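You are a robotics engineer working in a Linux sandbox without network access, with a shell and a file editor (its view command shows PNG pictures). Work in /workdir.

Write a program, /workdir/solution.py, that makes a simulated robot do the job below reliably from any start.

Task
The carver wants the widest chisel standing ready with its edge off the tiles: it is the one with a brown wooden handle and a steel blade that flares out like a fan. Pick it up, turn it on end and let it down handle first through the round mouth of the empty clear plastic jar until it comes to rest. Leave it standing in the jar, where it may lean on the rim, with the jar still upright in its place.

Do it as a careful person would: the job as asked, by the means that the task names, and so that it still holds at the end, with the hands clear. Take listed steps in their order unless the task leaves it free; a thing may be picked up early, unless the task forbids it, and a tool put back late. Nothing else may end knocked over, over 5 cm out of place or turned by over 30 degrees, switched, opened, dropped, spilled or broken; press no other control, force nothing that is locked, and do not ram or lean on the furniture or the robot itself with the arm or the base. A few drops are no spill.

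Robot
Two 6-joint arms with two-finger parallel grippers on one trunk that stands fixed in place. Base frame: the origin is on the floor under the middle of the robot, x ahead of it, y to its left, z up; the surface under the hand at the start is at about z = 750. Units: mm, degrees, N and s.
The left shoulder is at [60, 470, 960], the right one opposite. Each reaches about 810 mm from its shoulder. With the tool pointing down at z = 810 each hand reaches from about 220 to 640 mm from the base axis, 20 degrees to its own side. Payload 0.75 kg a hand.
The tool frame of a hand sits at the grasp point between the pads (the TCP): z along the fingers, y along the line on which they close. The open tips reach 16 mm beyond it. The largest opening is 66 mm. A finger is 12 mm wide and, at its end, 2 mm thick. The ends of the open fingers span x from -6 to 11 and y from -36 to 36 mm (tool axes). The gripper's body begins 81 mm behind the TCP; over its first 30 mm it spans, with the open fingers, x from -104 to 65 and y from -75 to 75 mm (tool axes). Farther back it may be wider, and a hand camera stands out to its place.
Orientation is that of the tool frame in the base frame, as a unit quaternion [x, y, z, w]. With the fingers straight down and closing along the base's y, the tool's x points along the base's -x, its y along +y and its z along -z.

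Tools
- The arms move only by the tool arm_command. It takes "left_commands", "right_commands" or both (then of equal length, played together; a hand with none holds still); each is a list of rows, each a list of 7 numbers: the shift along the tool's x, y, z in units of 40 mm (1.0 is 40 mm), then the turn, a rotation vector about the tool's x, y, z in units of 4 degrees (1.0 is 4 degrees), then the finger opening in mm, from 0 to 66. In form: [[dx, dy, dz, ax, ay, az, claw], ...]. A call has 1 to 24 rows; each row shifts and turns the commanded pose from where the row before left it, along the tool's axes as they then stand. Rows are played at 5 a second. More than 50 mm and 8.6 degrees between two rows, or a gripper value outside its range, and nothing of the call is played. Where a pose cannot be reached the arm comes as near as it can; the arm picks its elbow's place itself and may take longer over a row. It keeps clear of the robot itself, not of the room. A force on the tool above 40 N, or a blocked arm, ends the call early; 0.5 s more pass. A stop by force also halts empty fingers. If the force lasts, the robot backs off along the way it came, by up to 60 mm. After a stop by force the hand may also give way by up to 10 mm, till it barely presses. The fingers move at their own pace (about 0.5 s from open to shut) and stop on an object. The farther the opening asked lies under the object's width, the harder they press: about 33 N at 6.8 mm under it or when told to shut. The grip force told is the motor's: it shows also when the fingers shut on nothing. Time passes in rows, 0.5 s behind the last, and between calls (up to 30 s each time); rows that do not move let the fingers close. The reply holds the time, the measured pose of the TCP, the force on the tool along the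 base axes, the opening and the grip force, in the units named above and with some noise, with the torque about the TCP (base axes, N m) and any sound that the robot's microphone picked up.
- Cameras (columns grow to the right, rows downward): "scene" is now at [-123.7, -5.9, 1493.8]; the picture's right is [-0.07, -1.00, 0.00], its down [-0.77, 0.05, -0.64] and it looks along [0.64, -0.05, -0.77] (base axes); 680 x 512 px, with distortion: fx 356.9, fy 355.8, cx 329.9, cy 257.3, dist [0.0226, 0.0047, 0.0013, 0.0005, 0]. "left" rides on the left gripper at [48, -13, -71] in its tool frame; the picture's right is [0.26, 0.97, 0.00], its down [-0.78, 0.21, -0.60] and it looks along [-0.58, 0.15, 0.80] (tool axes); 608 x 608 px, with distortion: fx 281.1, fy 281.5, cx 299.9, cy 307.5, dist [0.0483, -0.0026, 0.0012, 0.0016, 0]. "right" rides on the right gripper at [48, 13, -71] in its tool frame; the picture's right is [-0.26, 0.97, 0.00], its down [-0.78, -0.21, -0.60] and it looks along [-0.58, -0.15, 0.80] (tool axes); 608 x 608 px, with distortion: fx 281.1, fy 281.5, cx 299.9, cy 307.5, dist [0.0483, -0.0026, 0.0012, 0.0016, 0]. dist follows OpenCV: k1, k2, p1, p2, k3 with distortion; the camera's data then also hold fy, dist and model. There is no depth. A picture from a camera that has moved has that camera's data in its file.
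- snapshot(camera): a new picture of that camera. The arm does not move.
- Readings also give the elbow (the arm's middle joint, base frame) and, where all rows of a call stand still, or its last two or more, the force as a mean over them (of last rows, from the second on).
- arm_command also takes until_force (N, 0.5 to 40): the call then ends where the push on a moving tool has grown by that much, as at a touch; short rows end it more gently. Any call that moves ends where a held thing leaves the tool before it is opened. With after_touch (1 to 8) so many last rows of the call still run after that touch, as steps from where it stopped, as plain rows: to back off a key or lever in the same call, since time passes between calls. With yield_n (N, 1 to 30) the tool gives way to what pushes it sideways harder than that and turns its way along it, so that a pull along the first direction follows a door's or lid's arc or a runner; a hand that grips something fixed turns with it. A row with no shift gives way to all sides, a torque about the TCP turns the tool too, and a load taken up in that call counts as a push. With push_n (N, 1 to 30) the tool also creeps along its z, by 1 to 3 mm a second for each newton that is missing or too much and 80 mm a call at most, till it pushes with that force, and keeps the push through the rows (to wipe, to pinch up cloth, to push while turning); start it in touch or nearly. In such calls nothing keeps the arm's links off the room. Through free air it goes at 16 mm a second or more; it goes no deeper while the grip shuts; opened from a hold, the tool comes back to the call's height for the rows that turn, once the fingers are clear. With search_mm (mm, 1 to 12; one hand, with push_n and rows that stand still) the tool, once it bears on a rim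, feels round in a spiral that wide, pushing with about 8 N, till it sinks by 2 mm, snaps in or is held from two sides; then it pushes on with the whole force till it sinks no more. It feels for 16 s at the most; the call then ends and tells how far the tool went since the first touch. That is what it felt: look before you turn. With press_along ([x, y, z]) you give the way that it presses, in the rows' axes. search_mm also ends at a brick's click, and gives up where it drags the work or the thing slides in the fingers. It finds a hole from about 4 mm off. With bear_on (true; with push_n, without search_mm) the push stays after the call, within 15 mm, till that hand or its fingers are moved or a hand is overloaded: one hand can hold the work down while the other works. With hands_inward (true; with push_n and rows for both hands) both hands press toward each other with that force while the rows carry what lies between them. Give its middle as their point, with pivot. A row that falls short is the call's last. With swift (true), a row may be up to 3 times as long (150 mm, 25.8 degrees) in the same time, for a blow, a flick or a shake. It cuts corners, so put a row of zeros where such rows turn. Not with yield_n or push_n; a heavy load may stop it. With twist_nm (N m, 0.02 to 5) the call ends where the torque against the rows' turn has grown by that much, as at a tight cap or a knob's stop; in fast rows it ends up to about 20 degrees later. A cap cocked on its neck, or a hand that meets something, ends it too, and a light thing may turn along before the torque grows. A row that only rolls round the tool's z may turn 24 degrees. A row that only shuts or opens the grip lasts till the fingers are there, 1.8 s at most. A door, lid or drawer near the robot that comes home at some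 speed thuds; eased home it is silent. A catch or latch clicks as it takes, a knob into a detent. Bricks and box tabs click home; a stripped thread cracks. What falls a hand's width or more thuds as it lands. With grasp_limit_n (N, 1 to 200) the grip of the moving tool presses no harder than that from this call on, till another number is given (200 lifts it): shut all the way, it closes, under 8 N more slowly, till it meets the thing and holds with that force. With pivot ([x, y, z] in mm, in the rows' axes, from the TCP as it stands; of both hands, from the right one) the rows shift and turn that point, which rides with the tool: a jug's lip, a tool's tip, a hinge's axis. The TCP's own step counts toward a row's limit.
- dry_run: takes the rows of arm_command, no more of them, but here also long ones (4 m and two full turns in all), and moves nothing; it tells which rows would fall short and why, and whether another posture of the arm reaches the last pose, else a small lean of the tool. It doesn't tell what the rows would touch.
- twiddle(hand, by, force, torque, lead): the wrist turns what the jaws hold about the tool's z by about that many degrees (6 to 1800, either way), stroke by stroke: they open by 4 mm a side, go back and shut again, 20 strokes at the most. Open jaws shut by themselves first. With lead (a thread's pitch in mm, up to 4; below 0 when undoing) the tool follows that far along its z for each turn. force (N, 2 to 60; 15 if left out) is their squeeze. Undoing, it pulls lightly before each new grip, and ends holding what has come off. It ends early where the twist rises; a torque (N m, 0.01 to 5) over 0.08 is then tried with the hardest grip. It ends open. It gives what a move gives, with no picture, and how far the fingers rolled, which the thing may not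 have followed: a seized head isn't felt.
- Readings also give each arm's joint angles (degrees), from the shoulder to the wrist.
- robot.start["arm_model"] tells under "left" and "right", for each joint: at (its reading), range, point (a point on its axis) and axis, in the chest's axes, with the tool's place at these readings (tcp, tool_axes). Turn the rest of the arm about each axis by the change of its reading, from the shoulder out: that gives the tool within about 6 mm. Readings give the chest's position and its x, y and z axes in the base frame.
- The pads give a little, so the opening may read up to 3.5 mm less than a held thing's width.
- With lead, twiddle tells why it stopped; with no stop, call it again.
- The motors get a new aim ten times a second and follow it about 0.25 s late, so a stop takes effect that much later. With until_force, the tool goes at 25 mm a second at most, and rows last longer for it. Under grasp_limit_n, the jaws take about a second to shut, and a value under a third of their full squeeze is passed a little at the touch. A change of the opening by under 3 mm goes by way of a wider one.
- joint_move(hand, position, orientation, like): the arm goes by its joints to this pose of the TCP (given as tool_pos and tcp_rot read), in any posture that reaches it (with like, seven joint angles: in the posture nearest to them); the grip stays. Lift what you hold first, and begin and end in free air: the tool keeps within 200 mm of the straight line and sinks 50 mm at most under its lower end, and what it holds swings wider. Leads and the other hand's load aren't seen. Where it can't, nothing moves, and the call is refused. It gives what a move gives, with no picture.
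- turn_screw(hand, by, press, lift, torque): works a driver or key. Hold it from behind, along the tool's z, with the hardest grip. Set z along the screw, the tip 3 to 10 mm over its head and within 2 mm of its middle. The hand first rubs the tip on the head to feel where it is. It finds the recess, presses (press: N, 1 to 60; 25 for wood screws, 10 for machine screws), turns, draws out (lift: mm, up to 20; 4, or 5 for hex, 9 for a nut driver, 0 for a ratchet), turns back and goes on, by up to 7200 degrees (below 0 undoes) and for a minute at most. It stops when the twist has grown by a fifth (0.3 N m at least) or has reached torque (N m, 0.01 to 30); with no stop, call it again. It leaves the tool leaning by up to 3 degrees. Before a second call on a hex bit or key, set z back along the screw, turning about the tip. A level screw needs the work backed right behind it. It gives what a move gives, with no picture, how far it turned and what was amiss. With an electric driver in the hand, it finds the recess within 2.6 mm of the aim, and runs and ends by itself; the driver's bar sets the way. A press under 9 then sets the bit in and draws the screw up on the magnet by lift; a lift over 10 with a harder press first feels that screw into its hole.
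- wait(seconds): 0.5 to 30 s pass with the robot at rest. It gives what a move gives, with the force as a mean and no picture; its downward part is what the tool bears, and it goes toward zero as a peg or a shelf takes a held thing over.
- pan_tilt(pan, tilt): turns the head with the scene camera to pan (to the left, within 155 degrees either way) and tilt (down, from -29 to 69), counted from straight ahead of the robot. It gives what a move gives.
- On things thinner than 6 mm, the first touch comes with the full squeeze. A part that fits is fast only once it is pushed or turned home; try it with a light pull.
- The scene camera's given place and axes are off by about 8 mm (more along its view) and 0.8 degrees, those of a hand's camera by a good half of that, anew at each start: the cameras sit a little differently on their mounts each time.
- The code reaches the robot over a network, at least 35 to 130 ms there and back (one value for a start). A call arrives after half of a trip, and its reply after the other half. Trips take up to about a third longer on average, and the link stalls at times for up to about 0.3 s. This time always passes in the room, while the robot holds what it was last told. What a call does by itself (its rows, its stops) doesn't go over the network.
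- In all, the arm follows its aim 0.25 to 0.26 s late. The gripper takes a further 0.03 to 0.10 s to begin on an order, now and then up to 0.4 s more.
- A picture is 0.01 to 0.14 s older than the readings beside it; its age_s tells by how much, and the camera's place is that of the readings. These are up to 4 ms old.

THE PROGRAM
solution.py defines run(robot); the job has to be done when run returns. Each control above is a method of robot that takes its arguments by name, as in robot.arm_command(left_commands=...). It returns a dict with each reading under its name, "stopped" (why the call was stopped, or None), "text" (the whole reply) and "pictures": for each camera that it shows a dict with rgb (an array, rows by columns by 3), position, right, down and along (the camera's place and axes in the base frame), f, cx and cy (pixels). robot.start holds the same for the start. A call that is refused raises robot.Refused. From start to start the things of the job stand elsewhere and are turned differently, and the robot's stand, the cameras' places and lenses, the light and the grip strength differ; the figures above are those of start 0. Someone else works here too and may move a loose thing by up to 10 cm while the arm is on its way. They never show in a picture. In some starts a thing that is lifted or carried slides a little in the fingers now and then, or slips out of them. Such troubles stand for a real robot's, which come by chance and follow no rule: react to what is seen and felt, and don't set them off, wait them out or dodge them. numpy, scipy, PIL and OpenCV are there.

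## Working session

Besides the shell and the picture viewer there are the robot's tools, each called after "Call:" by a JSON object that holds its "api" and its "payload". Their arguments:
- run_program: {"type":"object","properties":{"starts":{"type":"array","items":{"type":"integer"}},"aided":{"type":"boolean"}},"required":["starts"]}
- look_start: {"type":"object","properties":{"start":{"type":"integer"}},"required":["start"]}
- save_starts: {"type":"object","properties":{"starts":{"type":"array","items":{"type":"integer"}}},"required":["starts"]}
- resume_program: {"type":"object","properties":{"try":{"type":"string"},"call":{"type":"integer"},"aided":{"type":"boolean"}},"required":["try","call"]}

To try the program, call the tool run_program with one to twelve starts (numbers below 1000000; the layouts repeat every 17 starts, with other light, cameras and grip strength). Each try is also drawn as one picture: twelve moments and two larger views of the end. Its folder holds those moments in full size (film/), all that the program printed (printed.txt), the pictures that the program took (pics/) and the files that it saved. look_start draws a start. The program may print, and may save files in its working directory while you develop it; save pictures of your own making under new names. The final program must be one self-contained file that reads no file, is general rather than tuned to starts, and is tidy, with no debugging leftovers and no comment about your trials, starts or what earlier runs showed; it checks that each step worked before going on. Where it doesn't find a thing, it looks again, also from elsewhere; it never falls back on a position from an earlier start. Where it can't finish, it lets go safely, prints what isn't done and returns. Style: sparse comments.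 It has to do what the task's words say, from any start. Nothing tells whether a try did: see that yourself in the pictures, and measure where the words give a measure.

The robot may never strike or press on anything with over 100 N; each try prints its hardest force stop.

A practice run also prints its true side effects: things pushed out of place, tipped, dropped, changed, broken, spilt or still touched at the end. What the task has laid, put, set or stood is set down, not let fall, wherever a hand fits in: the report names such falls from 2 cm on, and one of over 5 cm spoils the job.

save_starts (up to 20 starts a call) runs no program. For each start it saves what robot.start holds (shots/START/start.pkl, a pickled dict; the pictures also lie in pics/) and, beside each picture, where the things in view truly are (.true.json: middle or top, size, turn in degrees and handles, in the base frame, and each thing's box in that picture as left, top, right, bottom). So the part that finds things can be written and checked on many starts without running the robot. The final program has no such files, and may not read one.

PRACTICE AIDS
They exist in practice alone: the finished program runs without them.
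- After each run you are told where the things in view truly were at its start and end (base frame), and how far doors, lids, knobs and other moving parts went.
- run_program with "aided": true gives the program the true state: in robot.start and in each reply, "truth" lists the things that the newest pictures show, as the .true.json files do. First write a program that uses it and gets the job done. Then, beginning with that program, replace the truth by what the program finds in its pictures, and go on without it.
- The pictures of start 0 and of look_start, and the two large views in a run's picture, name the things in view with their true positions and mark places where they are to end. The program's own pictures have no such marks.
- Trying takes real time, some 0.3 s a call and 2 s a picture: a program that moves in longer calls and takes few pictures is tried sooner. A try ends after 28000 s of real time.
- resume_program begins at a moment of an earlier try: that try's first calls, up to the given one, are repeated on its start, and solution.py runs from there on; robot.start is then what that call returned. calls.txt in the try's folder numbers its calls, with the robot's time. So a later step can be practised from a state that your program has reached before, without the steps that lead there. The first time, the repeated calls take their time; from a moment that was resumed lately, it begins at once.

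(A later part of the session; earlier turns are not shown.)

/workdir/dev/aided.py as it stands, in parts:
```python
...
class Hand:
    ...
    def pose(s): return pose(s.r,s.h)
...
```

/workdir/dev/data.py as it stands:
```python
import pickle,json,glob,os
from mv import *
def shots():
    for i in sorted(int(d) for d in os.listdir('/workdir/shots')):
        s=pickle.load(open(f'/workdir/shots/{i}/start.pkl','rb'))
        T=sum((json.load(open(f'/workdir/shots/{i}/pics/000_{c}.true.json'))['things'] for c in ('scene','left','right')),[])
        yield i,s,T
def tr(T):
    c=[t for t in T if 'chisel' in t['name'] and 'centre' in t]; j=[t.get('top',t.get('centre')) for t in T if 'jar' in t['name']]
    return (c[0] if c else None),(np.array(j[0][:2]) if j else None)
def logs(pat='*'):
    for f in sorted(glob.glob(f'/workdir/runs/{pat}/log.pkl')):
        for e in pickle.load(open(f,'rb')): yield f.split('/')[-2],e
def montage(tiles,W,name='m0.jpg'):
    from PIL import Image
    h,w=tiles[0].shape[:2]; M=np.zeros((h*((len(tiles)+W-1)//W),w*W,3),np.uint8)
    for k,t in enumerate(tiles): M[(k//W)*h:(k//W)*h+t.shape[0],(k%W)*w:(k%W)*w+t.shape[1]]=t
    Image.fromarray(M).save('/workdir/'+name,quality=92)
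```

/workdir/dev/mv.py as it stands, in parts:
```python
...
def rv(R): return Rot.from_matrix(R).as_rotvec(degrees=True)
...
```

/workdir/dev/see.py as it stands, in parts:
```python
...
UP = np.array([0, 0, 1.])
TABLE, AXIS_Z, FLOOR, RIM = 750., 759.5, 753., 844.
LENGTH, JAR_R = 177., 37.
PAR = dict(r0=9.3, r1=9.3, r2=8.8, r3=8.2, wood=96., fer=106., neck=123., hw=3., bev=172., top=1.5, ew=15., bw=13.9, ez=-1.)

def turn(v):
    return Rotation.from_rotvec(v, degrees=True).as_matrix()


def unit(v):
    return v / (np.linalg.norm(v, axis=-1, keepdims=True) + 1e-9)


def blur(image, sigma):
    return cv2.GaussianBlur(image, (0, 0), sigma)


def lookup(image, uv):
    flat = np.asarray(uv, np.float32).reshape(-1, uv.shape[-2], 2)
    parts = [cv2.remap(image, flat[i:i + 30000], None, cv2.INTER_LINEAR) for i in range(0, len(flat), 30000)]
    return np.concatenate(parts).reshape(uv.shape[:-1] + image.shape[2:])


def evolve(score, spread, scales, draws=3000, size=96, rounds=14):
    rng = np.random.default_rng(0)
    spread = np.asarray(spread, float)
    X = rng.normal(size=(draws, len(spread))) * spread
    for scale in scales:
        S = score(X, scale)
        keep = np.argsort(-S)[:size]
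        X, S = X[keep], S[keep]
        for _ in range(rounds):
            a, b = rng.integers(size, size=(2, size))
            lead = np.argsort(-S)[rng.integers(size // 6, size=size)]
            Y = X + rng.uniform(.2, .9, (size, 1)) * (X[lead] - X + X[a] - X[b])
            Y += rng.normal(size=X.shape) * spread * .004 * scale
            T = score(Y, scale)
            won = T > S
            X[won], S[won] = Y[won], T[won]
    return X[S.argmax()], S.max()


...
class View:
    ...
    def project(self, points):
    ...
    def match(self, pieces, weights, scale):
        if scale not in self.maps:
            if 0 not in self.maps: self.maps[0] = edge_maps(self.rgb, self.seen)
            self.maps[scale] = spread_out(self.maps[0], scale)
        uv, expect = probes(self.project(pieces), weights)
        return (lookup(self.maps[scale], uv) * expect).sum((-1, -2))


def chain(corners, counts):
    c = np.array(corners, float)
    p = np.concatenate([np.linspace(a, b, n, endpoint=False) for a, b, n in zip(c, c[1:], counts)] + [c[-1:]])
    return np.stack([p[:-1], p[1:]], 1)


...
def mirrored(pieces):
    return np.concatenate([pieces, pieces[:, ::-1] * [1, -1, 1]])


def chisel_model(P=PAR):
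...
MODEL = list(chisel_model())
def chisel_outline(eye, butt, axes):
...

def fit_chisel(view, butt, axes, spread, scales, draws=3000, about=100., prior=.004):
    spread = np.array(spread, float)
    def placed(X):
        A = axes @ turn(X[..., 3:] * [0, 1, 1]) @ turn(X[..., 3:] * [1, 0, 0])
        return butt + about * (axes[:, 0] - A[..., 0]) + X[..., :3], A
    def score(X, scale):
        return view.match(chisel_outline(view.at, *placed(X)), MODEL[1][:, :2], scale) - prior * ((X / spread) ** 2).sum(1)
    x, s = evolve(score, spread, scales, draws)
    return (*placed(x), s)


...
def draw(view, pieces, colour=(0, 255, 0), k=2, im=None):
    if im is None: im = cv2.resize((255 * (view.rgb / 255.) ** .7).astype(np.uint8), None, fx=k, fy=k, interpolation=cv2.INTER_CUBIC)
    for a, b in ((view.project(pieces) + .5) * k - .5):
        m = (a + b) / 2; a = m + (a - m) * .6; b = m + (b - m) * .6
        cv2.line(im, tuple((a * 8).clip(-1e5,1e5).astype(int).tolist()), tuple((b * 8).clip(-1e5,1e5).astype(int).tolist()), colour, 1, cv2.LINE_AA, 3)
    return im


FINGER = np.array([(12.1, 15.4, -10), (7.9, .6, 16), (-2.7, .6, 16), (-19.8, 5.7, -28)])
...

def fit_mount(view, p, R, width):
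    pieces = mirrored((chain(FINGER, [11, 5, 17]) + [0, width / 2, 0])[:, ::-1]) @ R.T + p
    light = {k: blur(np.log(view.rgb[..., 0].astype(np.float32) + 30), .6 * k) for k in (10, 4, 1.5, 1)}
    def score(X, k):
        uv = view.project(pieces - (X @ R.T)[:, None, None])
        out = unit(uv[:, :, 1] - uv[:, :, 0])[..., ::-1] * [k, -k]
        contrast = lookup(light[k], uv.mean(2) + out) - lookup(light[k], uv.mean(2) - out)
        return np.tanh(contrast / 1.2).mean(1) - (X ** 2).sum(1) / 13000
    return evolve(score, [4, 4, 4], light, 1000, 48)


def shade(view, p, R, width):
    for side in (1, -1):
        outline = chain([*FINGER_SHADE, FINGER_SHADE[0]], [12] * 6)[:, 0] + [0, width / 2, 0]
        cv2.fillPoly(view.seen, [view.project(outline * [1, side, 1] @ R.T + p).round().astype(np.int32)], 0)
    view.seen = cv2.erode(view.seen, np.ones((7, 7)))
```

View /workdir/m0.jpg

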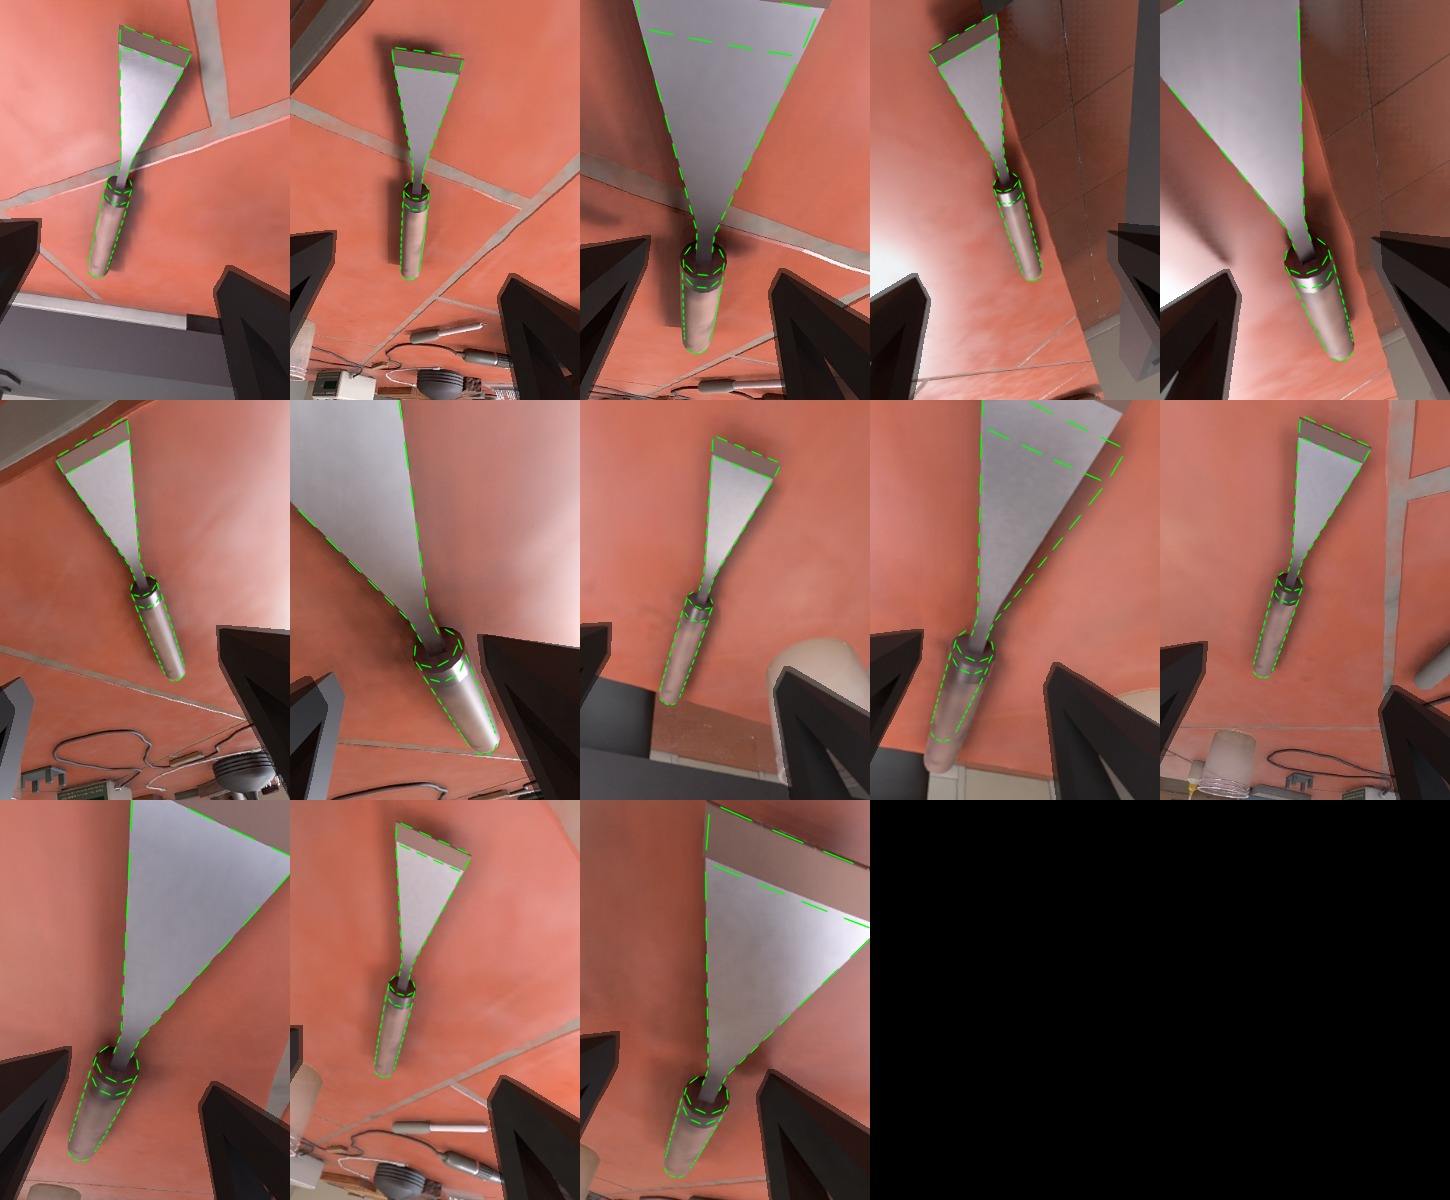

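```bash
cd /workdir/dev; cat > t13.py <<'E'
from data import *
from see import *
import see
from scipy.optimize import minimize
np.set_printoptions(precision=2,suppress=True,linewidth=170)
F=[list(f) for f in pickle.load(open('fits.pkl','rb')) if f[3]>.93]; print(len(F))
keys=[k for k in PAR if k not in ('ew',)]; P=dict(PAR)
for it in range(5):
    def f(x):
        MODEL[:]=chisel_model({**P,**dict(zip(keys,x))})
        return -np.mean([v.match(chisel_outline(v.at,b,A),MODEL[1][:,:2],.8) for v,b,A,s in F])
    x0=np.array([P[k] for k in keys])
    for rep in range(2):
      for k in range(len(keys)):
        ds=np.linspace(-1,1,21)*(3 if keys[k] in('wood','fer','neck','bev') else 1)
        x0[k]+=ds[np.argmin([f(x0+np.eye(len(keys))[k]*d) for d in ds])]
    s=f(x0); P.update(zip(keys,x0.round(2))); print({k:float(v) for k,v in P.items()},s)
    for q in F: q[1:]=fit_chisel(q[0],q[1],q[2],[2,2,2,3,1,.5],(1.5,.8,.8,.8),500,prior=0)
E
python t13.py
```

```text
21
{'r0': 9.4, 'r1': 9.9, 'r2': 8.9, 'r3': 8.7, 'wood': 93.0, 'fer': 105.4, 'neck': 124.5, 'hw': 3.0, 'bev': 172.0, 'top': 1.5, 'ew': 15.0, 'bw': 14.1, 'ez': -0.6} -1.1271726126382549
{'r0': 9.5, 'r1': 9.9, 'r2': 8.9, 'r3': 8.7, 'wood': 93.0, 'fer': 105.4, 'neck': 124.5, 'hw': 3.0, 'bev': 172.0, 'top': 1.5, 'ew': 15.0, 'bw': 14.1, 'ez': 0.6} -1.15085976618381
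{'r0': 9.5, 'r1': 9.9, 'r2': 8.9, 'r3': 8.8, 'wood': 93.0, 'fer': 105.1, 'neck': 124.5, 'hw': 3.0, 'bev': 172.0, 'top': 1.5, 'ew': 15.0, 'bw': 14.1, 'ez': 0.8} -1.174511520388884
{'r0': 9.5, 'r1': 9.9, 'r2': 8.9, 'r3': 8.8, 'wood': 93.0, 'fer': 105.1, 'neck': 124.5, 'hw': 3.0, 'bev': 172.0, 'top': 1.5, 'ew': 15.0, 'bw': 14.1, 'ez': 0.9} -1.177165816730442
{'r0': 9.5, 'r1': 9.9, 'r2': 8.9, 'r3': 8.8, 'wood': 93.0, 'fer': 105.1, 'neck': 124.5, 'hw': 3.0, 'bev': 172.0, 'top': 1.5, 'ew': 15.0, 'bw': 14.1, 'ez': 1.0} -1.177911364886542
```

```bash
cd /workdir/dev; python - <<'E'
s=open('see.py').read()
s=s.replace("PAR = dict(r0=9.3, r1=9.3, r2=8.8, r3=8.2, wood=96., fer=106., neck=123., hw=3., bev=172., top=1.5, ew=15., bw=13.9, ez=-1.)","PAR = dict(r0=9.5, r1=9.9, r2=8.9, r3=8.8, wood=93., fer=105., neck=124.5, hw=3., bev=172., top=1.5, ew=15., bw=14.1, ez=1.)")
s=s.replace("def fit_chisel(view, butt, axes, spread, scales, draws=3000, about=100., prior=.004):","def fit_chisel(view, butt, axes, spread, scales, draws=3000, about=100., prior=.004, size=96, rounds=14):").replace("evolve(score, spread, scales, draws)","evolve(score, spread, scales, draws, size, rounds)")
open('see.py','w').write(s)
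E
cat > t14.py <<'E'
from data import *
from see import *
import time,collections,sys
np.set_printoptions(precision=1,suppress=True,linewidth=170)
L=collections.defaultdict(list)
for d,e in logs():
    if e['cam']!='scene': L[d].append(e)
V=[]
for d,Es in L.items():
    h=Es[0]['cam']
    ms=np.array([np.r_[fit_mount(View(e['pic']),*pose(e['r'],h),66)] for e in Es if e['r'][h+'_grip_width']>60]); m=np.median(ms,0)[:3]
    if ms[:,:3].std(0).max()>1: print(d,ms*[1,1,1,100])
    for e in Es:
        c,j=tr(e['truth'])
        if e['tag'] not in ('over','h110','h60','h28','h10','h0') or c is None: continue
        p,R=pose(e['r'],h); v=View(e['pic']); v.at+=R@m; shade(v,p,R,e['r'][h+'_grip_width'])
        A0=turn(UP*c['yaw']); V.append((d,e['tag'],v,np.array([*c['centre'][:2],AXIS_Z])-88.5*A0[:,0],A0))
S=[]
for sc,dr,sz,ro in [((12,6,3,1.5,.8),4000,96,14),((12,6,3,1.5,.8),6000,96,40),((8,4,2,.8),6000,200,30),((6,3,1.5,.8),10000,150,50),((16,8,4,2,.8),3000,60,60)]:
    rng=np.random.default_rng(1); t=time.time()
    S.append([fit_chisel(v,b0+rng.normal(size=3)*[8,8,0],A0,[14,14,9,14,3.5,4],sc,dr,size=sz,rounds=ro,prior=.002)[2] for d,tag,v,b0,A0 in V]); print(sc,dr,sz,ro,np.mean(S[-1]).round(3),(time.time()-t)/len(V))
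S=np.array(S); print((S.max(0)-S>.06).sum(1)); print((S*100).round())
E
python t14.py
```

```text
005_start0 [[-3.8  3.1  6.6 35.4]
 [-1.4 -1.1 -1.9 36. ]
 [-1.4 -1.2 -1.8 36.7]
 [-1.8 -1.3 -1.8 40.2]]
006_start1 [[ 4.5 -0.5 -6.1 49.5]
 [ 2.1  1.3  1.8 36.1]
 [ 5.2 -1.2 -6.9 43. ]
 [ 5.3 -1.3 -6.6 44.6]
 [ 5.4 -1.4 -6.6 48.1]]
006_start4 [[-0.3  3.2  1.6 42.2]
 [-6.3  4.2 12.8 36.2]
 [-5.9  4.3 13.1 37.1]
 [-6.   4.3 12.6 36.7]
 [-6.   4.2 13.1 37.7]]
(12, 6, 3, 1.5, 0.8) 4000 96 14 1.047 0.6044622095007646
(12, 6, 3, 1.5, 0.8) 6000 96 40 1.028 0.9499403175554777
(8, 4, 2, 0.8) 6000 200 30 1.042 1.1603333887300993
(6, 3, 1.5, 0.8) 10000 150 50 1.062 1.3970105836265965
(16, 8, 4, 2, 0.8) 3000 60 60 0.958 0.9152870491931313
[ 3  7  4  1 15]
[[101.  77.  79. 119.  79. 105.  95.  97. 116. 122. 116. 107. 100. 101. 104. 119. 106.  84.  89.  62. 125. 126. 126. 109.  73.  69.  89. 124. 122. 114. 109. 111. 103.
  126. 124. 122. 118. 116.]
 [101.  76.  79. 118.  79. 105.  95.  97. 116. 122. 115. 107. 100.  93.  66. 119. 106.  84.  79.  84. 125. 126. 126.  77.  73.  70.  89. 125. 122. 114. 109. 111.  91.
  126. 124. 122. 118. 116.]
 [101.  76.  79. 118.  80. 100.  95.  97. 116. 122. 116. 107. 100.  93. 104. 119. 106.  97.  64.  84. 125. 126. 126. 109.  73.  70.  89. 125. 122. 114. 103. 111.  91.
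  126. 124. 122. 118. 116.]
 [101.  76.  79. 119. 120. 100.  95.  97. 116. 122. 115. 107. 100. 101. 104. 119. 106.  84.  85.  84. 125. 126. 126. 109.  73.  70.  93. 125. 122. 114. 103. 111. 103.
  126. 124. 122. 118. 116.]
 [101.  76.  79. 118.  79.  69.  95.  97.  61.  65. 115.  99. 100.  81.  67. 119. 106.  84.  79.  33. 125. 126. 126.  77.  73.  70.  58. 125. 122. 108. 103. 111.  88.
  126. 124. 122. 118. 116.]]
```

```bash
cd /workdir/dev; cat > t15.py <<'E'
from data import *
from see import *
import time,collections,sys
np.set_printoptions(precision=1,suppress=True,linewidth=170)
def fm(view,p,R,width,tries=5):
    pieces = mirrored((chain(FINGER, [11, 5, 17]) + [0, width / 2, 0])[:, ::-1]) @ R.T + p
    light = {k: blur(np.log(view.rgb[..., 0].astype(np.float32) + 30), .6 * k) for k in (3, 1.5, 1)}
    def score(X, k):
        uv = view.project(pieces - (X @ R.T)[:, None, None])
        out = unit(uv[:, :, 1] - uv[:, :, 0])[..., ::-1] * [k, -k]
        contrast = lookup(light[k], uv.mean(2) + out) - lookup(light[k], uv.mean(2) - out)
        return np.tanh(contrast / 1.2).mean(1) - (X ** 2).sum(1) / 13000
    return evolve(score, [5, 5, 5], light, 12000, 96),pieces
tiles=[]
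for d,e in logs():
    h=e['cam']
    if h!='scene' and e['r'][h+'_grip_width']>60 and d[-1] in '014':
        p,R=pose(e['r'],h); v=View(e['pic']); (m,s),pc=fm(v,p,R,66); print(d,e['tag'],m,round(s,2))
        if d[-1]=='4' and e['tag'] in('scan','h60'): v.at+=R@m; tiles.append(draw(v,pc,k=2)[380:900,200:1000])
montage(tiles,2)
E
python t15.py
```

```text
005_start0 park [-1.5  0.3 -1.9] 0.4
005_start0 h110 [-1.4 -1.1 -1.9] 0.36
005_start0 h70 [-1.4 -1.2 -1.7] 0.37
005_start0 h35 [-1.8 -1.3 -1.8] 0.4
005_start0 above [-1.6  1.  -8.5] 0.39
005_start0 in [-3.8 -1.2  0.2] 0.35
005_start0 down [-4.7 -1.  -4.3] 0.33
005_start0 down [-5.  -1.  -6.2] 0.31
005_start0 down [-4.3 -1.  -1.5] 0.3
005_start0 down [-4.3 -0.9 -1.8] 0.3
005_start0 down [-4.2 -0.9 -1.7] 0.3
005_start0 down [-4.4 -1.2 -1.6] 0.3
005_start0 down [-4.5 -1.1 -1.5] 0.3
005_start0 down [-4.7 -1.1 -2.5] 0.3
005_start0 down [-4.3 -0.9 -2.5] 0.3
005_start0 down [-4.3 -0.8 -2.4] 0.3
005_start0 bottom [-4.4 -0.8 -2.5] 0.3
005_start0 open24 [-4.  -0.9 -2.3] 0.3
005_start0 open40 [-4.2 -0.9 -2.2] 0.3
005_start0 back [-4.3 -1.  -2.1] 0.3
006_start1 scan [ 4.5 -0.5 -6. ] 0.49
006_start1 over [2.1 1.3 1.8] 0.36
006_start1 h110 [ 5.2 -1.2 -6.9] 0.43
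006_start1 h60 [ 5.3 -1.3 -6.6] 0.45
006_start1 h28 [ 5.3 -1.4 -6.5] 0.48
006_start4 scan [-0.2  3.1  1.6] 0.42
006_start4 over [-1.7  2.3  1.8] 0.31
006_start4 h110 [-0.9  2.4  1.2] 0.33
006_start4 h60 [-1.2  2.4  1.4] 0.33
006_start4 h28 [-1.3  2.4  1.6] 0.32
```

View /workdir/m0.jpg

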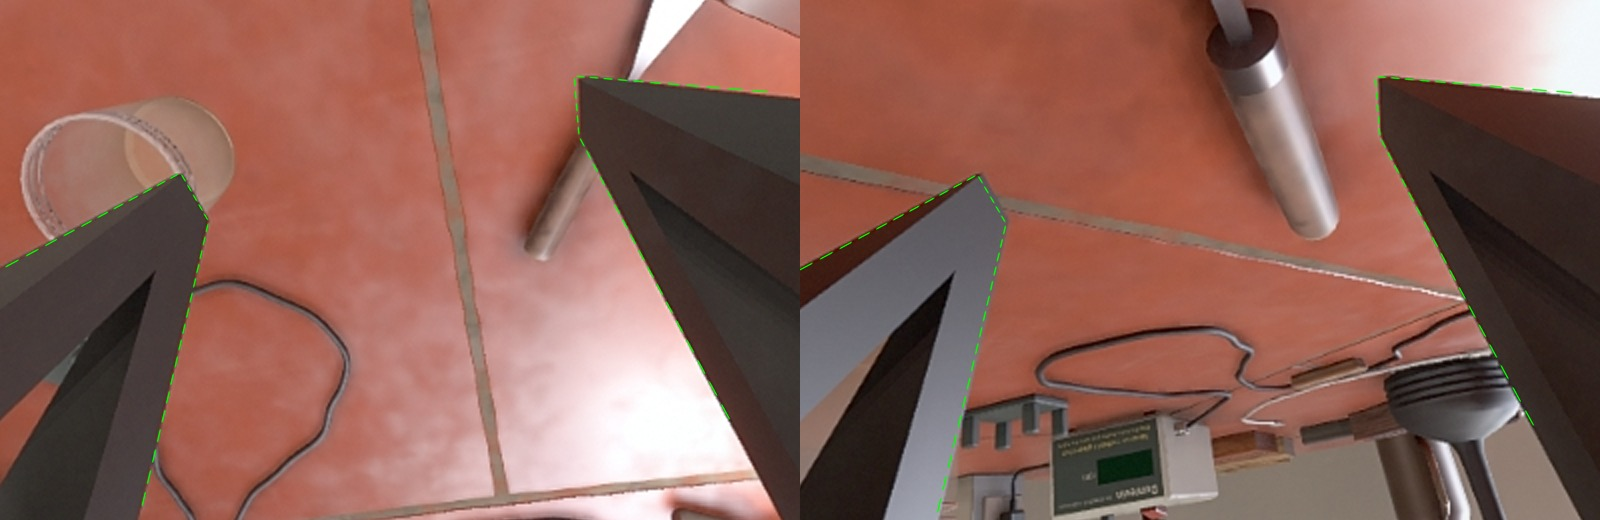

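```bash
cd /workdir/dev; python - <<'E'
s=open('see.py').read()
a=s.index('def fit_mount'); b=s.index('def shade')
s=s[:a]+'''def fit_mount(view, p, R, pictures):
    pieces = mirrored((chain(FINGER, [11, 5, 17]) + [0, 33, 0])[:, ::-1]) @ R.T + p
    red = np.mean([np.log(rgb + 30.) @ [2, 0, -1] for rgb in pictures], 0).astype(np.float32)
    red = {k: blur(red, .6 * k) for k in (3, 1.5, 1)}
    def score(X, k):
        uv = view.project(pieces - (X @ R.T)[:, None, None])
        out = unit(uv[:, :, 1] - uv[:, :, 0])[..., ::-1] * [k, -k]
        contrast = lookup(red[k], uv.mean(2) + out) - lookup(red[k], uv.mean(2) - out)
        return np.tanh(contrast / 1.5).mean(1) - (X ** 2).sum(1) / 13000
    return evolve(score, [5, 5, 5], red, 8000)


'''+s[b:]
a=s.index('def evolve'); b=s.index('EPS =')
s=s[:a]+'''def evolve(score, spread, scales, draws=3000, size=96, rounds=14, tries=1):
    rng, spread, found = np.random.default_rng(0), np.asarray(spread, float), []
    for n in range(tries):
        X = rng.normal(size=(draws, len(spread))) * spread
        if n % 2:
            X = X * .4 + max(found, key=lambda f: f[1])[0]
        for scale in list(scales)[n % 2:]:
            S = score(X, scale)
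            keep = np.argsort(-S)[:size]
            X, S = X[keep], S[keep]
            for _ in range(rounds):
                a, b = rng.integers(size, size=(2, size))
                lead = np.argsort(-S)[rng.integers(size // 6, size=size)]
                Y = X + rng.uniform(.2, .9, (size, 1)) * (X[lead] - X + X[a] - X[b])
                Y += rng.normal(size=X.shape) * spread * .004 * scale
                T = score(Y, scale)
                won = T > S
                X[won], S[won] = Y[won], T[won]
        found.append((X[S.argmax()], S.max()))
    return max(found, key=lambda f: f[1])


'''+s[b:]
s=s.replace("size=96, rounds=14):\n    spread = np.array","size=96, rounds=14, tries=1):\n    spread = np.array").replace("draws, size, rounds)","draws, size, rounds, tries)")
open('see.py','w').write(s)
E
cat > t14.py <<'E'
from data import *
from see import *
import time,collections,sys
np.set_printoptions(precision=1,suppress=True,linewidth=220)
L=collections.defaultdict(list)
for d,e in logs():
    if e['cam']!='scene': L[d].append(e)
V=[]
for d,Es in L.items():
    h=Es[0]['cam']; s0=pickle.load(open(f'/workdir/shots/{d[-1]}/start.pkl','rb'))
    O=[e for e in Es if e['r'][h+'_grip_width']>65][:4]; e=O[0]; a=(View(e['pic']),*pose(e['r'],h))
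    ms=np.array([np.r_[fit_mount(*a,[o['pic']['rgb']])] for o in O]+[np.r_[fit_mount(*a,[s0['pictures'][h]['rgb']])]])
    m,s=fit_mount(*a,[s0['pictures'][h]['rgb']]+[o['pic']['rgb'] for o in O[1:3]]); print(d,m,round(s,2),np.abs(ms[:,:3]-m).max(1),(ms[:,3]*100).round())
    for e in Es:
        c,j=tr(e['truth'])
        if e['tag'] not in ('over','h110','h60','h28','h10','h0') or c is None: continue
        p,R=pose(e['r'],h); v=View(e['pic']); v.at+=R@m; shade(v,p,R,e['r'][h+'_grip_width'])
        A0=turn(UP*c['yaw']); V.append((d,e['tag'],v,np.array([*c['centre'][:2],AXIS_Z])-88.5*A0[:,0],A0,p,R))
S=[]
for sc,dr,sz,ro,n in [((8,4,2,.8),3000,72,14,4),((6,3,1.5,.8),4000,72,14,4),((6,3,1.5,.8),3000,60,14,6),((8,3,1.5,.8),2000,60,20,6)]:
    rng=np.random.default_rng(1); t=time.time()
    F=[fit_chisel(v,b0+rng.normal(size=3)*[8,8,0],A0,[14,14,9,14,3.5,4],sc,dr,size=sz,rounds=ro,prior=.002,tries=n) for d,tag,v,b0,A0,p,R in V]
    S.append([f[2] for f in F]); print(sc,dr,sz,ro,np.mean(S[-1]).round(3),(time.time()-t)/len(V))
S=np.array(S); print((S.max(0)-S>.06).sum(1)); print((S*100).round())
for (d,tag,v,b0,A0,p,R),(b,A,s) in zip(V,F): g=b+99*A[:,0]; print(d,tag,round(s,2),g-b0-99*A0[:,0],rv(A0.T@A),R.T@(g-p))
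E
python t14.py
```

```text
005_start0 [-1.5  0.3 -1.8] 0.29 [0.2 0.1 0.1 0.1 8.4] [38. 30. 31. 37. 25.]
006_start1 [ 4.5 -0.5 -5.8] 0.38 [0.1 0.1 0.  0.1 0.3] [48. 35. 43. 44. 36.]
006_start2 [ 2.6 -1.9 -2.2] 0.34 [6.  0.3 0.1 0.3 0.1] [23. 28. 30. 32. 44.]
006_start4 [-0.3  3.   1.9] 0.35 [0.2 0.1 0.  0.3 0.1] [41. 31. 36. 34. 37.]
006_start5 [ 3.   3.9 -7.7] 0.35 [0.3 0.1 0.3 0.4 0.1] [19. 28. 34. 37. 43.]
006_start6 [ 3.  -3.6  3.4] 0.4 [0.3 0.1 0.  0.1 0. ] [38. 39. 39. 42. 42.]
006_start8 [0.5 7.6 4.6] 0.39 [0.3 0.2 0.1 0.3 0.1] [45. 37. 39. 42. 40.]
(8, 4, 2, 0.8) 3000 72 14 1.091 1.153594782477931
(6, 3, 1.5, 0.8) 4000 72 14 1.094 1.874123592125742
(6, 3, 1.5, 0.8) 3000 60 14 1.092 2.0600942812467875
(8, 3, 1.5, 0.8) 2000 60 20 1.088 2.035204479568883
[2 1 1 1]
[[101.  96.  89. 119. 120. 100.  95.  97. 116. 122. 116. 107. 100. 102. 105. 119. 106.  97.  89.  92. 125. 126. 126. 109. 100.  96. 102. 124. 122. 108. 103. 111. 102. 126. 124. 122. 118. 116.]
 [101.  96.  98. 119. 120. 100.  97.  97. 116. 122. 116. 107. 100. 101. 105. 119. 106.  97.  86.  92. 125. 126. 126. 109.  99.  96.  95. 124. 122. 114. 108. 111. 103. 126. 124. 122. 118. 116.]
 [101.  96.  89. 119. 120. 100.  95.  97. 116. 122. 116. 107. 100. 102. 105. 119. 106.  97.  88.  92. 125. 126. 126. 109.  99.  96. 102. 124. 122. 114. 103. 111. 103. 126. 124. 122. 118. 116.]
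 [101.  93.  97. 119. 120. 100.  95.  97. 116. 122. 116. 107. 100. 102. 105. 119. 106.  97.  85.  92. 125. 126. 126. 109.  73.  96. 102. 125. 122. 114. 109. 111. 103. 126. 124. 122. 118. 116.]]
005_start0 h110 1.01 [0.8 5.2 1.9] [ 2.7  0.8 -0.8] [ -3.1  -6.8 118.4]
005_start0 h0 0.93 [-2.2  2.9  0.8] [ 3.2  2.2 -1.5] [-10.1  -6.1  17. ]
006_start1 over 0.97 [ 0.7 -4.1 -7.9] [16.5  0.9  3. ] [ 32.1   5.2 176.8]
006_start1 h110 1.19 [-1.4 -0.  -1. ] [ 1.2 -0.2  3. ] [ -2.   -2.2 120.9]
006_start1 h60 1.2 [-1.7 -0.1 -0.8] [ 1.6 -0.2  2.9] [ 0.4 -0.2 68.9]
006_start1 h28 1.0 [ 4.6 -5.5 -5.1] [1.6 1.3 3.1] [-5.1 -1.  46.7]
006_start1 h10 0.95 [ 3.6 -4.7 -3.7] [-0.6  0.9  3.1] [-3.9 -2.2 25.7]
006_start1 h0 0.97 [ 3.7 -4.5 -3.3] [0.4 0.8 3. ] [-5.6 -2.  17.9]
006_start2 over 1.16 [-1.6 -5.  -3. ] [ 0.8 -1.3  2.2] [ 20.7 -11.1 175.3]
006_start2 h110 1.22 [-3.7 -3.4 -2.7] [ 0.6 -0.8  2.5] [  2.    1.4 119.4]
006_start2 h60 1.16 [-4.3 -1.6 -1.3] [ 0.7 -0.5  2.6] [ 0.9  3.1 69.7]
006_start2 h28 1.07 [-4.7  5.9 -5.8] [5.  1.  2.3] [-2.9  4.2 48.1]
006_start2 h10 1.0 [-4.2  5.6 -4.4] [4.7 0.9 2.4] [-4.3  3.3 27.4]
006_start2 h0 1.02 [-4.2  2.9 -2.2] [6.  0.3 2.5] [-0.2  5.  21.8]
006_start4 over 1.05 [ 15.5  11.4 -11. ] [-0.3  5.7  5.7] [ 22.2  12.7 189.1]
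006_start4 h110 1.19 [-0.5 14.7  2.4] [2.1 2.1 6. ] [ -2.8  13.7 116.5]
006_start4 h60 1.06 [ 5.7 14.3 -5.8] [1.1 3.7 6.6] [-4.3 15.8 76.8]
006_start4 h28 0.97 [-1.5 13.3 -1.9] [0.7 2.6 6.6] [ 1.4 13.3 38.3]
006_start4 h10 0.85 [ 1.4 12.5 -4.3] [1.5 3.4 6.9] [-0.5 12.3 25.3]
006_start4 h0 0.92 [-3.  13.  -1.3] [-0.4  2.3  6.9] [-1.2 11.7 14.7]
006_start5 over 1.25 [-5.4  8.   5.6] [ 0.1  0.9 -4.5] [  4.4 -12.8 173.4]
006_start5 h110 1.26 [-2.8  6.9  5.8] [ 0.8  1.3 -3.9] [ -5.4  -2.3 101.3]
006_start5 h60 1.26 [-1.3  5.6  3.7] [-0.   1.8 -3.7] [-4.2 -3.8 61.5]
006_start5 h28 1.09 [-6.   3.5 -2.7] [ 0.6  4.  -4.1] [-5.3 -6.8 46.3]
006_start5 h10 0.73 [-7.6  1.4 -6.9] [-10.3  -5.5  -4.3] [-5.2 -6.3 32.1]
006_start5 h0 0.96 [-1.9  3.9  0.9] [ 2.6  2.8 -3.9] [-4.4 -6.3 15.7]
006_start6 over 1.02 [ -1.5   2.4 -26.5] [ 3.  -0.  -1.3] [ 36.8  -4.7 204.6]
006_start6 h110 1.25 [-7.   5.3 -8.6] [ 0.3 -3.1 -1.8] [  5.1  -5.9 122.8]
006_start6 h60 1.22 [-7.6  0.7 -6.4] [ 0.2 -2.5 -2.2] [ 2.1 -8.2 74.7]
006_start6 h28 1.14 [-8.2 -1.8 -5.4] [ 1.  -2.1 -2.4] [-0.7 -7.9 42.4]
006_start6 h10 1.09 [-8.4 -3.  -4.3] [ 1.5 -2.  -2.5] [-2.  -8.8 25.6]
006_start6 h0 1.11 [-8.4 -3.7 -4. ] [ 0.6 -1.9 -2.5] [ -7.1 -10.3  13.9]
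006_start8 over 1.03 [  2.8  -9.6 -20.6] [11.6  2.1 -0.2] [ 33.8  13.6 194.1]
006_start8 h110 1.26 [-1.8 -3.7 -0.7] [ 1.2 -0.8  0.3] [ -2.2  -5.3 120.2]
006_start8 h60 1.24 [ 8.1 -4.8  4.6] [1.4 1.5 0.5] [-15.9  -2.4  68.1]
006_start8 h28 1.22 [12.  -1.9  4.1] [1.2 2.1 1.2] [-12.4   4.1  38.9]
006_start8 h10 1.18 [12.4 -0.7  4.4] [0.8 2.2 1.3] [-13.1   7.7  20.7]
006_start8 h0 1.16 [12.8 -0.6  4. ] [1.3 2.3 1.2] [-13.    7.3  20.6]
```

```bash
cd /workdir/dev; cat > t16.py <<'E'
from data import *
from see import *
import time,collections,sys
np.set_printoptions(precision=1,suppress=True,linewidth=220)
L=collections.defaultdict(list)
for d,e in logs('006*'):
    if e['cam']!='scene': L[d].append(e)
tiles=[];MT={}
for d,Es in L.items():
    h=Es[0]['cam']; s0=pickle.load(open(f'/workdir/shots/{d[-1]}/start.pkl','rb'))
    O=[e for e in Es if e['r'][h+'_grip_width']>65][:4]; e=O[0]; a=(View(e['pic']),*pose(e['r'],h))
    m,s=fit_mount(*a,[s0['pictures'][h]['rgb']]+[o['pic']['rgb'] for o in O[1:3]]); MT[d]=m
    for e in Es:
        c,j=tr(e['truth']); w=e['r'][h+'_grip_width']
        p,R=pose(e['r'],h); v=View(e['pic']); v.at+=R@m; shade(v,p,R,w)
        if e['tag']=='h0':
            A0=turn(UP*c['yaw']); b,A,s=fit_chisel(v,np.array([*c['centre'][:2],AXIS_Z])-88.5*A0[:,0],A0,[10,10,6,8,3,4],(6,3,1.5,.8),4000,size=72,prior=.002,tries=4)
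            g=R.T@(b+99*A[:,0]-p); u=R.T@A[:,0]; print(d,'h0',g,np.degrees(np.arctan2(-u[2],u[0])).round(1)); g[1]=0; u[1]=0; u=unit(u); At=np.array([u,[0,-1,0],np.cross(u,[0,-1,0])]).T; bt=g-99*u
        if e['tag'] not in ('shut','lift','fwd','fwd25','above','in','bottom') or w<5: continue
        b,A,s=fit_chisel(v,p+R@bt,R@At,[4,4,4,15,8,3],(8,4,2,.8),4000,size=72,prior=.002,tries=4)
        g=R.T@(b+99*A[:,0]-p); u=R.T@A[:,0]
        print(d,e['tag'],w,round(s,2),g,rv(At.T@R.T@A),'butt',R.T@(b-p),'tilt',np.degrees(np.arccos(A[2,0])).round(1),c and c['tilt'],'mid err',c and b+88.5*A[:,0]-c['centre'])
        if e['tag'] in ('lift','above'):
            im=draw(v,chisel_outline(v.at,b,A),k=1); im[v.seen==0]//=2; tiles.append(im[:420,130:490])
montage(tiles,4); pickle.dump(MT,open('mounts.pkl','wb'))
E
python t16.py
```

```text
006_start1 h0 [-5.6 -2.  17.9] 29.3
006_start1 shut 16.6 0.9 [-6.5  2.2 18.5] [1.6 0.1 2.1] butt [-92.8   5.9  66.9] tilt 90.8 1 mid err [ 5.4 -3.5 -2.5]
006_start1 lift 16.8 0.87 [-6.7  2.5 18.8] [-0.6  0.4  1.5] butt [-93.3   5.2  66.7] tilt 90.1 1 mid err [ 5.6 -2.7 -3.5]
006_start1 fwd 16.7 0.68 [-4.1  3.  20.7] [-11.3  -1.3  -0. ] butt [-89.3   3.2  71.1] tilt 1.2 92 mid err [ 2.4 -7.3 -4.2]
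006_start1 fwd25 16.7 0.63 [-3.1  1.2 14.4] [ 2.5 -1.5 -0.8] butt [-88.1  -0.3  65.1] tilt 1.5 92 mid err [-1.8 -3.9  2. ]
006_start1 above 16.7 0.62 [-1.3  2.8 17.7] [-2.5 -4.9  0.6] butt [-83.2   4.1  73.3] tilt 4.5 92 mid err [ 2.9 -7.6  2.5]
006_start1 in 16.7 0.6 [-2.   2.9 16.8] [-1.2 -3.8  0.4] butt [-85.    3.7  70.9] tilt 5.1 93 mid err [ 1.  -6.6  2.2]
006_start1 bottom 16.7 0.52 [-2.6  1.9 14.9] [ 0.7 -2.2  0.7] butt [-87.    3.1  66.6] tilt 3.6 93 mid err [-1.  -4.5  1.2]
006_start2 h0 [-0.3  5.  21.7] 25.9
006_start2 shut 16.7 0.58 [-0.1 -2.5 27.8] [15.2 -6.   3.3] butt [-83.6   1.8  80.7] tilt 83.9 3 mid err [-3.6  4.9 -9.8]
006_start4 h0 [-1.2 11.7 14.7] 27.8
006_start4 shut 16.7 0.72 [-5.8 -0.1 19.4] [1.7 0.5 0.9] butt [-93.7   1.4  64.8] tilt 92.9 1 mid err [ 0.7 12.9 -1.6]
006_start4 lift 16.7 0.79 [-5.6 -0.3 19.3] [5.9 0.9 0.7] butt [-93.8   1.   64.1] tilt 92.5 1 mid err [ 2.  11.6 -2. ]
006_start4 fwd 16.5 0.42 [-1.6 -7.6 22.8] [-9.7 -5.9  3.8] butt [-84.1  -0.2  77. ] tilt 3.7 92 mid err [14.7  9.5  4.5]
006_start4 fwd25 16.5 0.63 [-4.7 -1.7 15.9] [ 3.3 -8.6 -0.2] butt [-84.4  -2.6  74.5] tilt 6.8 94 mid err [ 6.3 12.   8.8]
006_start4 above 16.5 0.36 [  2.7 -10.4  24.3] [-25.8 -16.   -4.5] butt [-68.3 -11.8  93.3] tilt 14.3 94 mid err [21.   8.3 11.3]
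006_start4 in 16.5 0.36 [-1.2 -2.1 13.5] [-12.8 -14.   -3.5] butt [-74.6  -5.3  79.8] tilt 12.3 94 mid err [ 7.9 12.6 13.2]
006_start4 bottom 16.5 0.3 [-3.5 -3.1 19.2] [-17.8  -6.9   5.2] butt [-85.3   7.5  73.9] tilt 6.2 94 mid err [ 9.2 11.5  5. ]
006_start5 h0 [-4.4 -6.3 15.7] 16.4
006_start5 shut 16.7 0.63 [-7.5  2.7 25.1] [-39.1 -11.1  -4.4] butt [-94.7   2.   71.9] tilt 81.8 6 mid err [-5.9 -1.2 -6.8]
006_start5 lift 16.6 0.87 [-8.8  2.2 28.5] [-21.1  -2.7  -1.7] butt [-102.2    0.2   61.3] tilt 92.0 4 mid err [-9.  -0.4 -7.5]
006_start5 fwd 16.6 0.72 [-4.9 -0.2 22.3] [-6.1  0.6 -2.6] butt [-100.    -4.8   49.6] tilt 9.4 85 mid err [16.6  9.9 -9.7]
006_start5 fwd25 16.6 0.69 [-5.2 -0.6 22.2] [-0.5  0.1 -2.6] butt [-100.1   -5.    49.9] tilt 8.8 85 mid err [16.8 10.1 -9.7]
006_start5 above 16.6 0.67 [-6.3 -0.6 21.7] [ 4.7 -0.1 -2.8] butt [-101.1   -5.4   49.7] tilt 8.7 84 mid err [16.3 10.5 -9.5]
006_start5 in 16.6 0.63 [-2.5  1.5 28.9] [-7.1 -7.  -1.1] butt [-93.3   0.4  68.4] tilt 0.8 85 mid err [25.7  5.6 -7.8]
006_start5 bottom 16.6 0.56 [-4.2  0.9 25. ] [-15.9  -2.3  -1.3] butt [-97.8  -0.7  57. ] tilt 4.4 85 mid err [22.1  7.8 -5.2]
006_start6 h0 [ -7.1 -10.3  13.9] 27.2
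006_start6 shut 16.4 0.75 [-6.9  0.7 14.4] [ 3.4 -0.2 -7.3] butt [-94.2 -11.9  59.4] tilt 87.9 4 mid err [-7.7 -4.9 -4.4]
006_start6 lift 16.1 0.65 [-7.1  0.7 14.5] [  3.  -18.   -4.1] butt [-76.7  -7.   84.5] tilt 68.7 20 mid err [-6.5 -1.8 -4.3]
006_start6 fwd 16.1 0.32 [-16.3  -7.5   4.1] [-2.1 -8.5  1.5] butt [-96.7  -4.6  61.9] tilt 11.9 113 mid err [-17.3   6.5   3.2]
006_start6 fwd25 16.1 0.41 [-8.7 -0.8 17.2] [  0.  -21.   -4.4] butt [-74.3  -8.2  91. ] tilt 23.6 112 mid err [ -8.4 -10.7   6.3]
006_start6 above 16.0 0.54 [-6.9  0.8 13.4] [ 14.1 -23.5   1.3] butt [-69.6  -2.   89.9] tilt 26.1 112 mid err [-11.1 -11.7  10.4]
006_start6 in 16.1 0.48 [-6.6  2.1 15.1] [ -5.6 -21.9   2. ] butt [-71.5   7.3  89.7] tilt 26.8 114 mid err [-14.1 -15.6  10.2]
006_start6 bottom 16.0 0.31 [-14.1   3.7   3.8] [ 22.  -13.6   4.8] butt [-88.3   7.3  69.2] tilt 18.8 115 mid err [-28.6  -9.6   6.2]
006_start8 h0 [-13.    7.3  20.5] 27.8
006_start8 shut 11.6 1.09 [-13.7   2.2  20.7] [-7.5  0.6  4.4] butt [-101.7    9.7   65.4] tilt 92.4 1 mid err [13.6 -0.3  5.2]
006_start8 lift 11.5 1.02 [-11.    1.1  23.8] [-7.6 -8.2  1.6] butt [-91.1   4.8  81.8] tilt 82.6 8 mid err [ 5.7 -3.4  2.8]
006_start8 fwd 11.6 0.69 [-9.   1.6 25.6] [-4.7 -9.5  1. ] butt [-87.8   3.9  85.5] tilt 7.3 96 mid err [3.2 0.1 6. ]
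006_start8 fwd25 11.6 0.69 [-8.5  1.6 24.7] [-7.  -9.5  0.9] butt [-87.4   4.1  84.6] tilt 7.7 96 mid err [ 4.2 -0.9  7.1]
006_start8 above 11.6 0.33 [-15.7   0.3  38.7] [28.2 16.8  4.3] butt [-111.3   14.2   60. ] tilt 19.0 96 mid err [ 4.4 -4.4 -5.6]
006_start8 in 11.6 0.48 [-9.3  1.9 25.3] [-5.  -9.3  1. ] butt [-88.2   4.2  85. ] tilt 8.1 96 mid err [ 5.8 -0.9  8.4]
006_start8 bottom 11.6 0.47 [-9.   1.3 24.6] [-3.9 -7.9 -0.4] butt [-89.3   1.   82.4] tilt 7.3 95 mid err [ 8.3 -0.8  9. ]
```

View /workdir/m0.jpg

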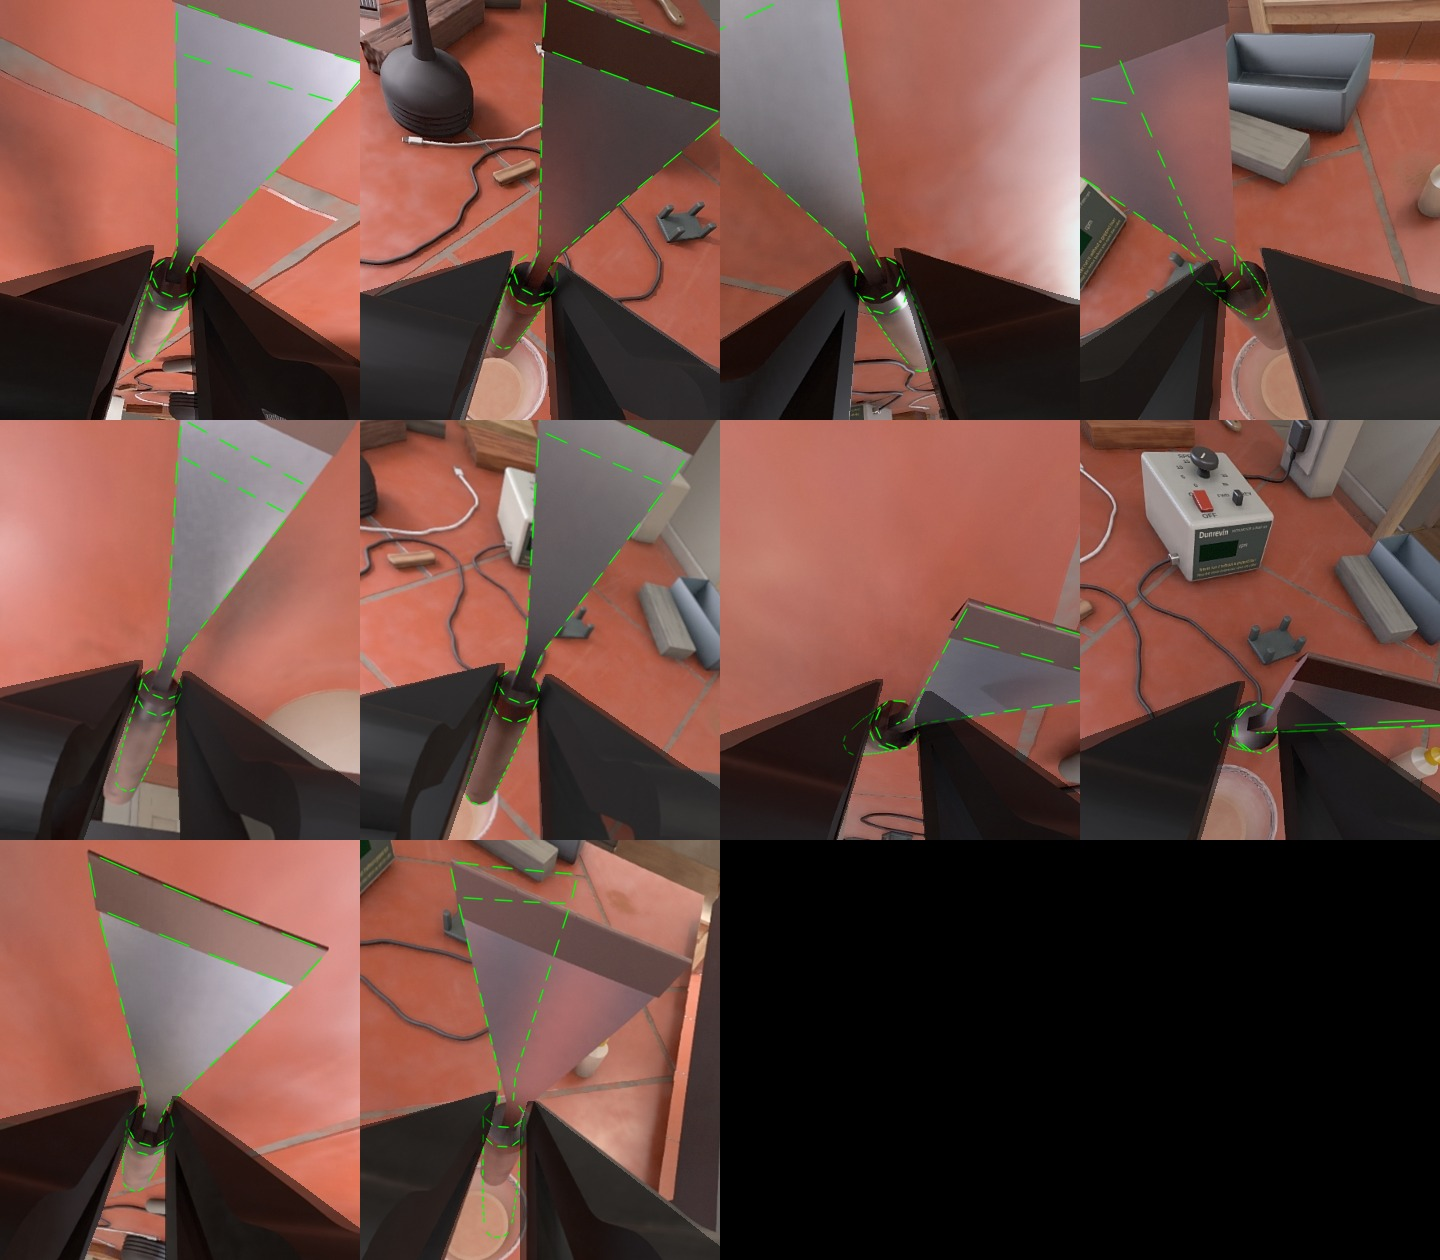

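```bash
cd /workdir/dev
cat > t17.py <<'E'
from data import *
from see import *
MT=pickle.load(open('mounts.pkl','rb')); tiles=[]
for d,e in logs('006*'):
    h=e['cam']; c,j=tr(e['truth'])
    if h!='scene' and e['tag'] in ('scan','fwd','above') and j is not None and d[-1] in '14568':
        p,R=pose(e['r'],h); v=View(e['pic']); v.at+=R@MT[d]
        x,y=v.project(np.array([*j,820.])).round().astype(int)
        im=cv2.getRectSubPix(v.rgb,(170,170),(float(x),float(y))); im=cv2.resize(im,None,fx=1.8,fy=1.8,interpolation=cv2.INTER_CUBIC); cv2.putText(im,d[-1]+e['tag'],(2,12),0,.45,(0,255,0)); tiles.append(im)
montage(tiles,5)
E
python t17.py
```

```text
(no output)
```

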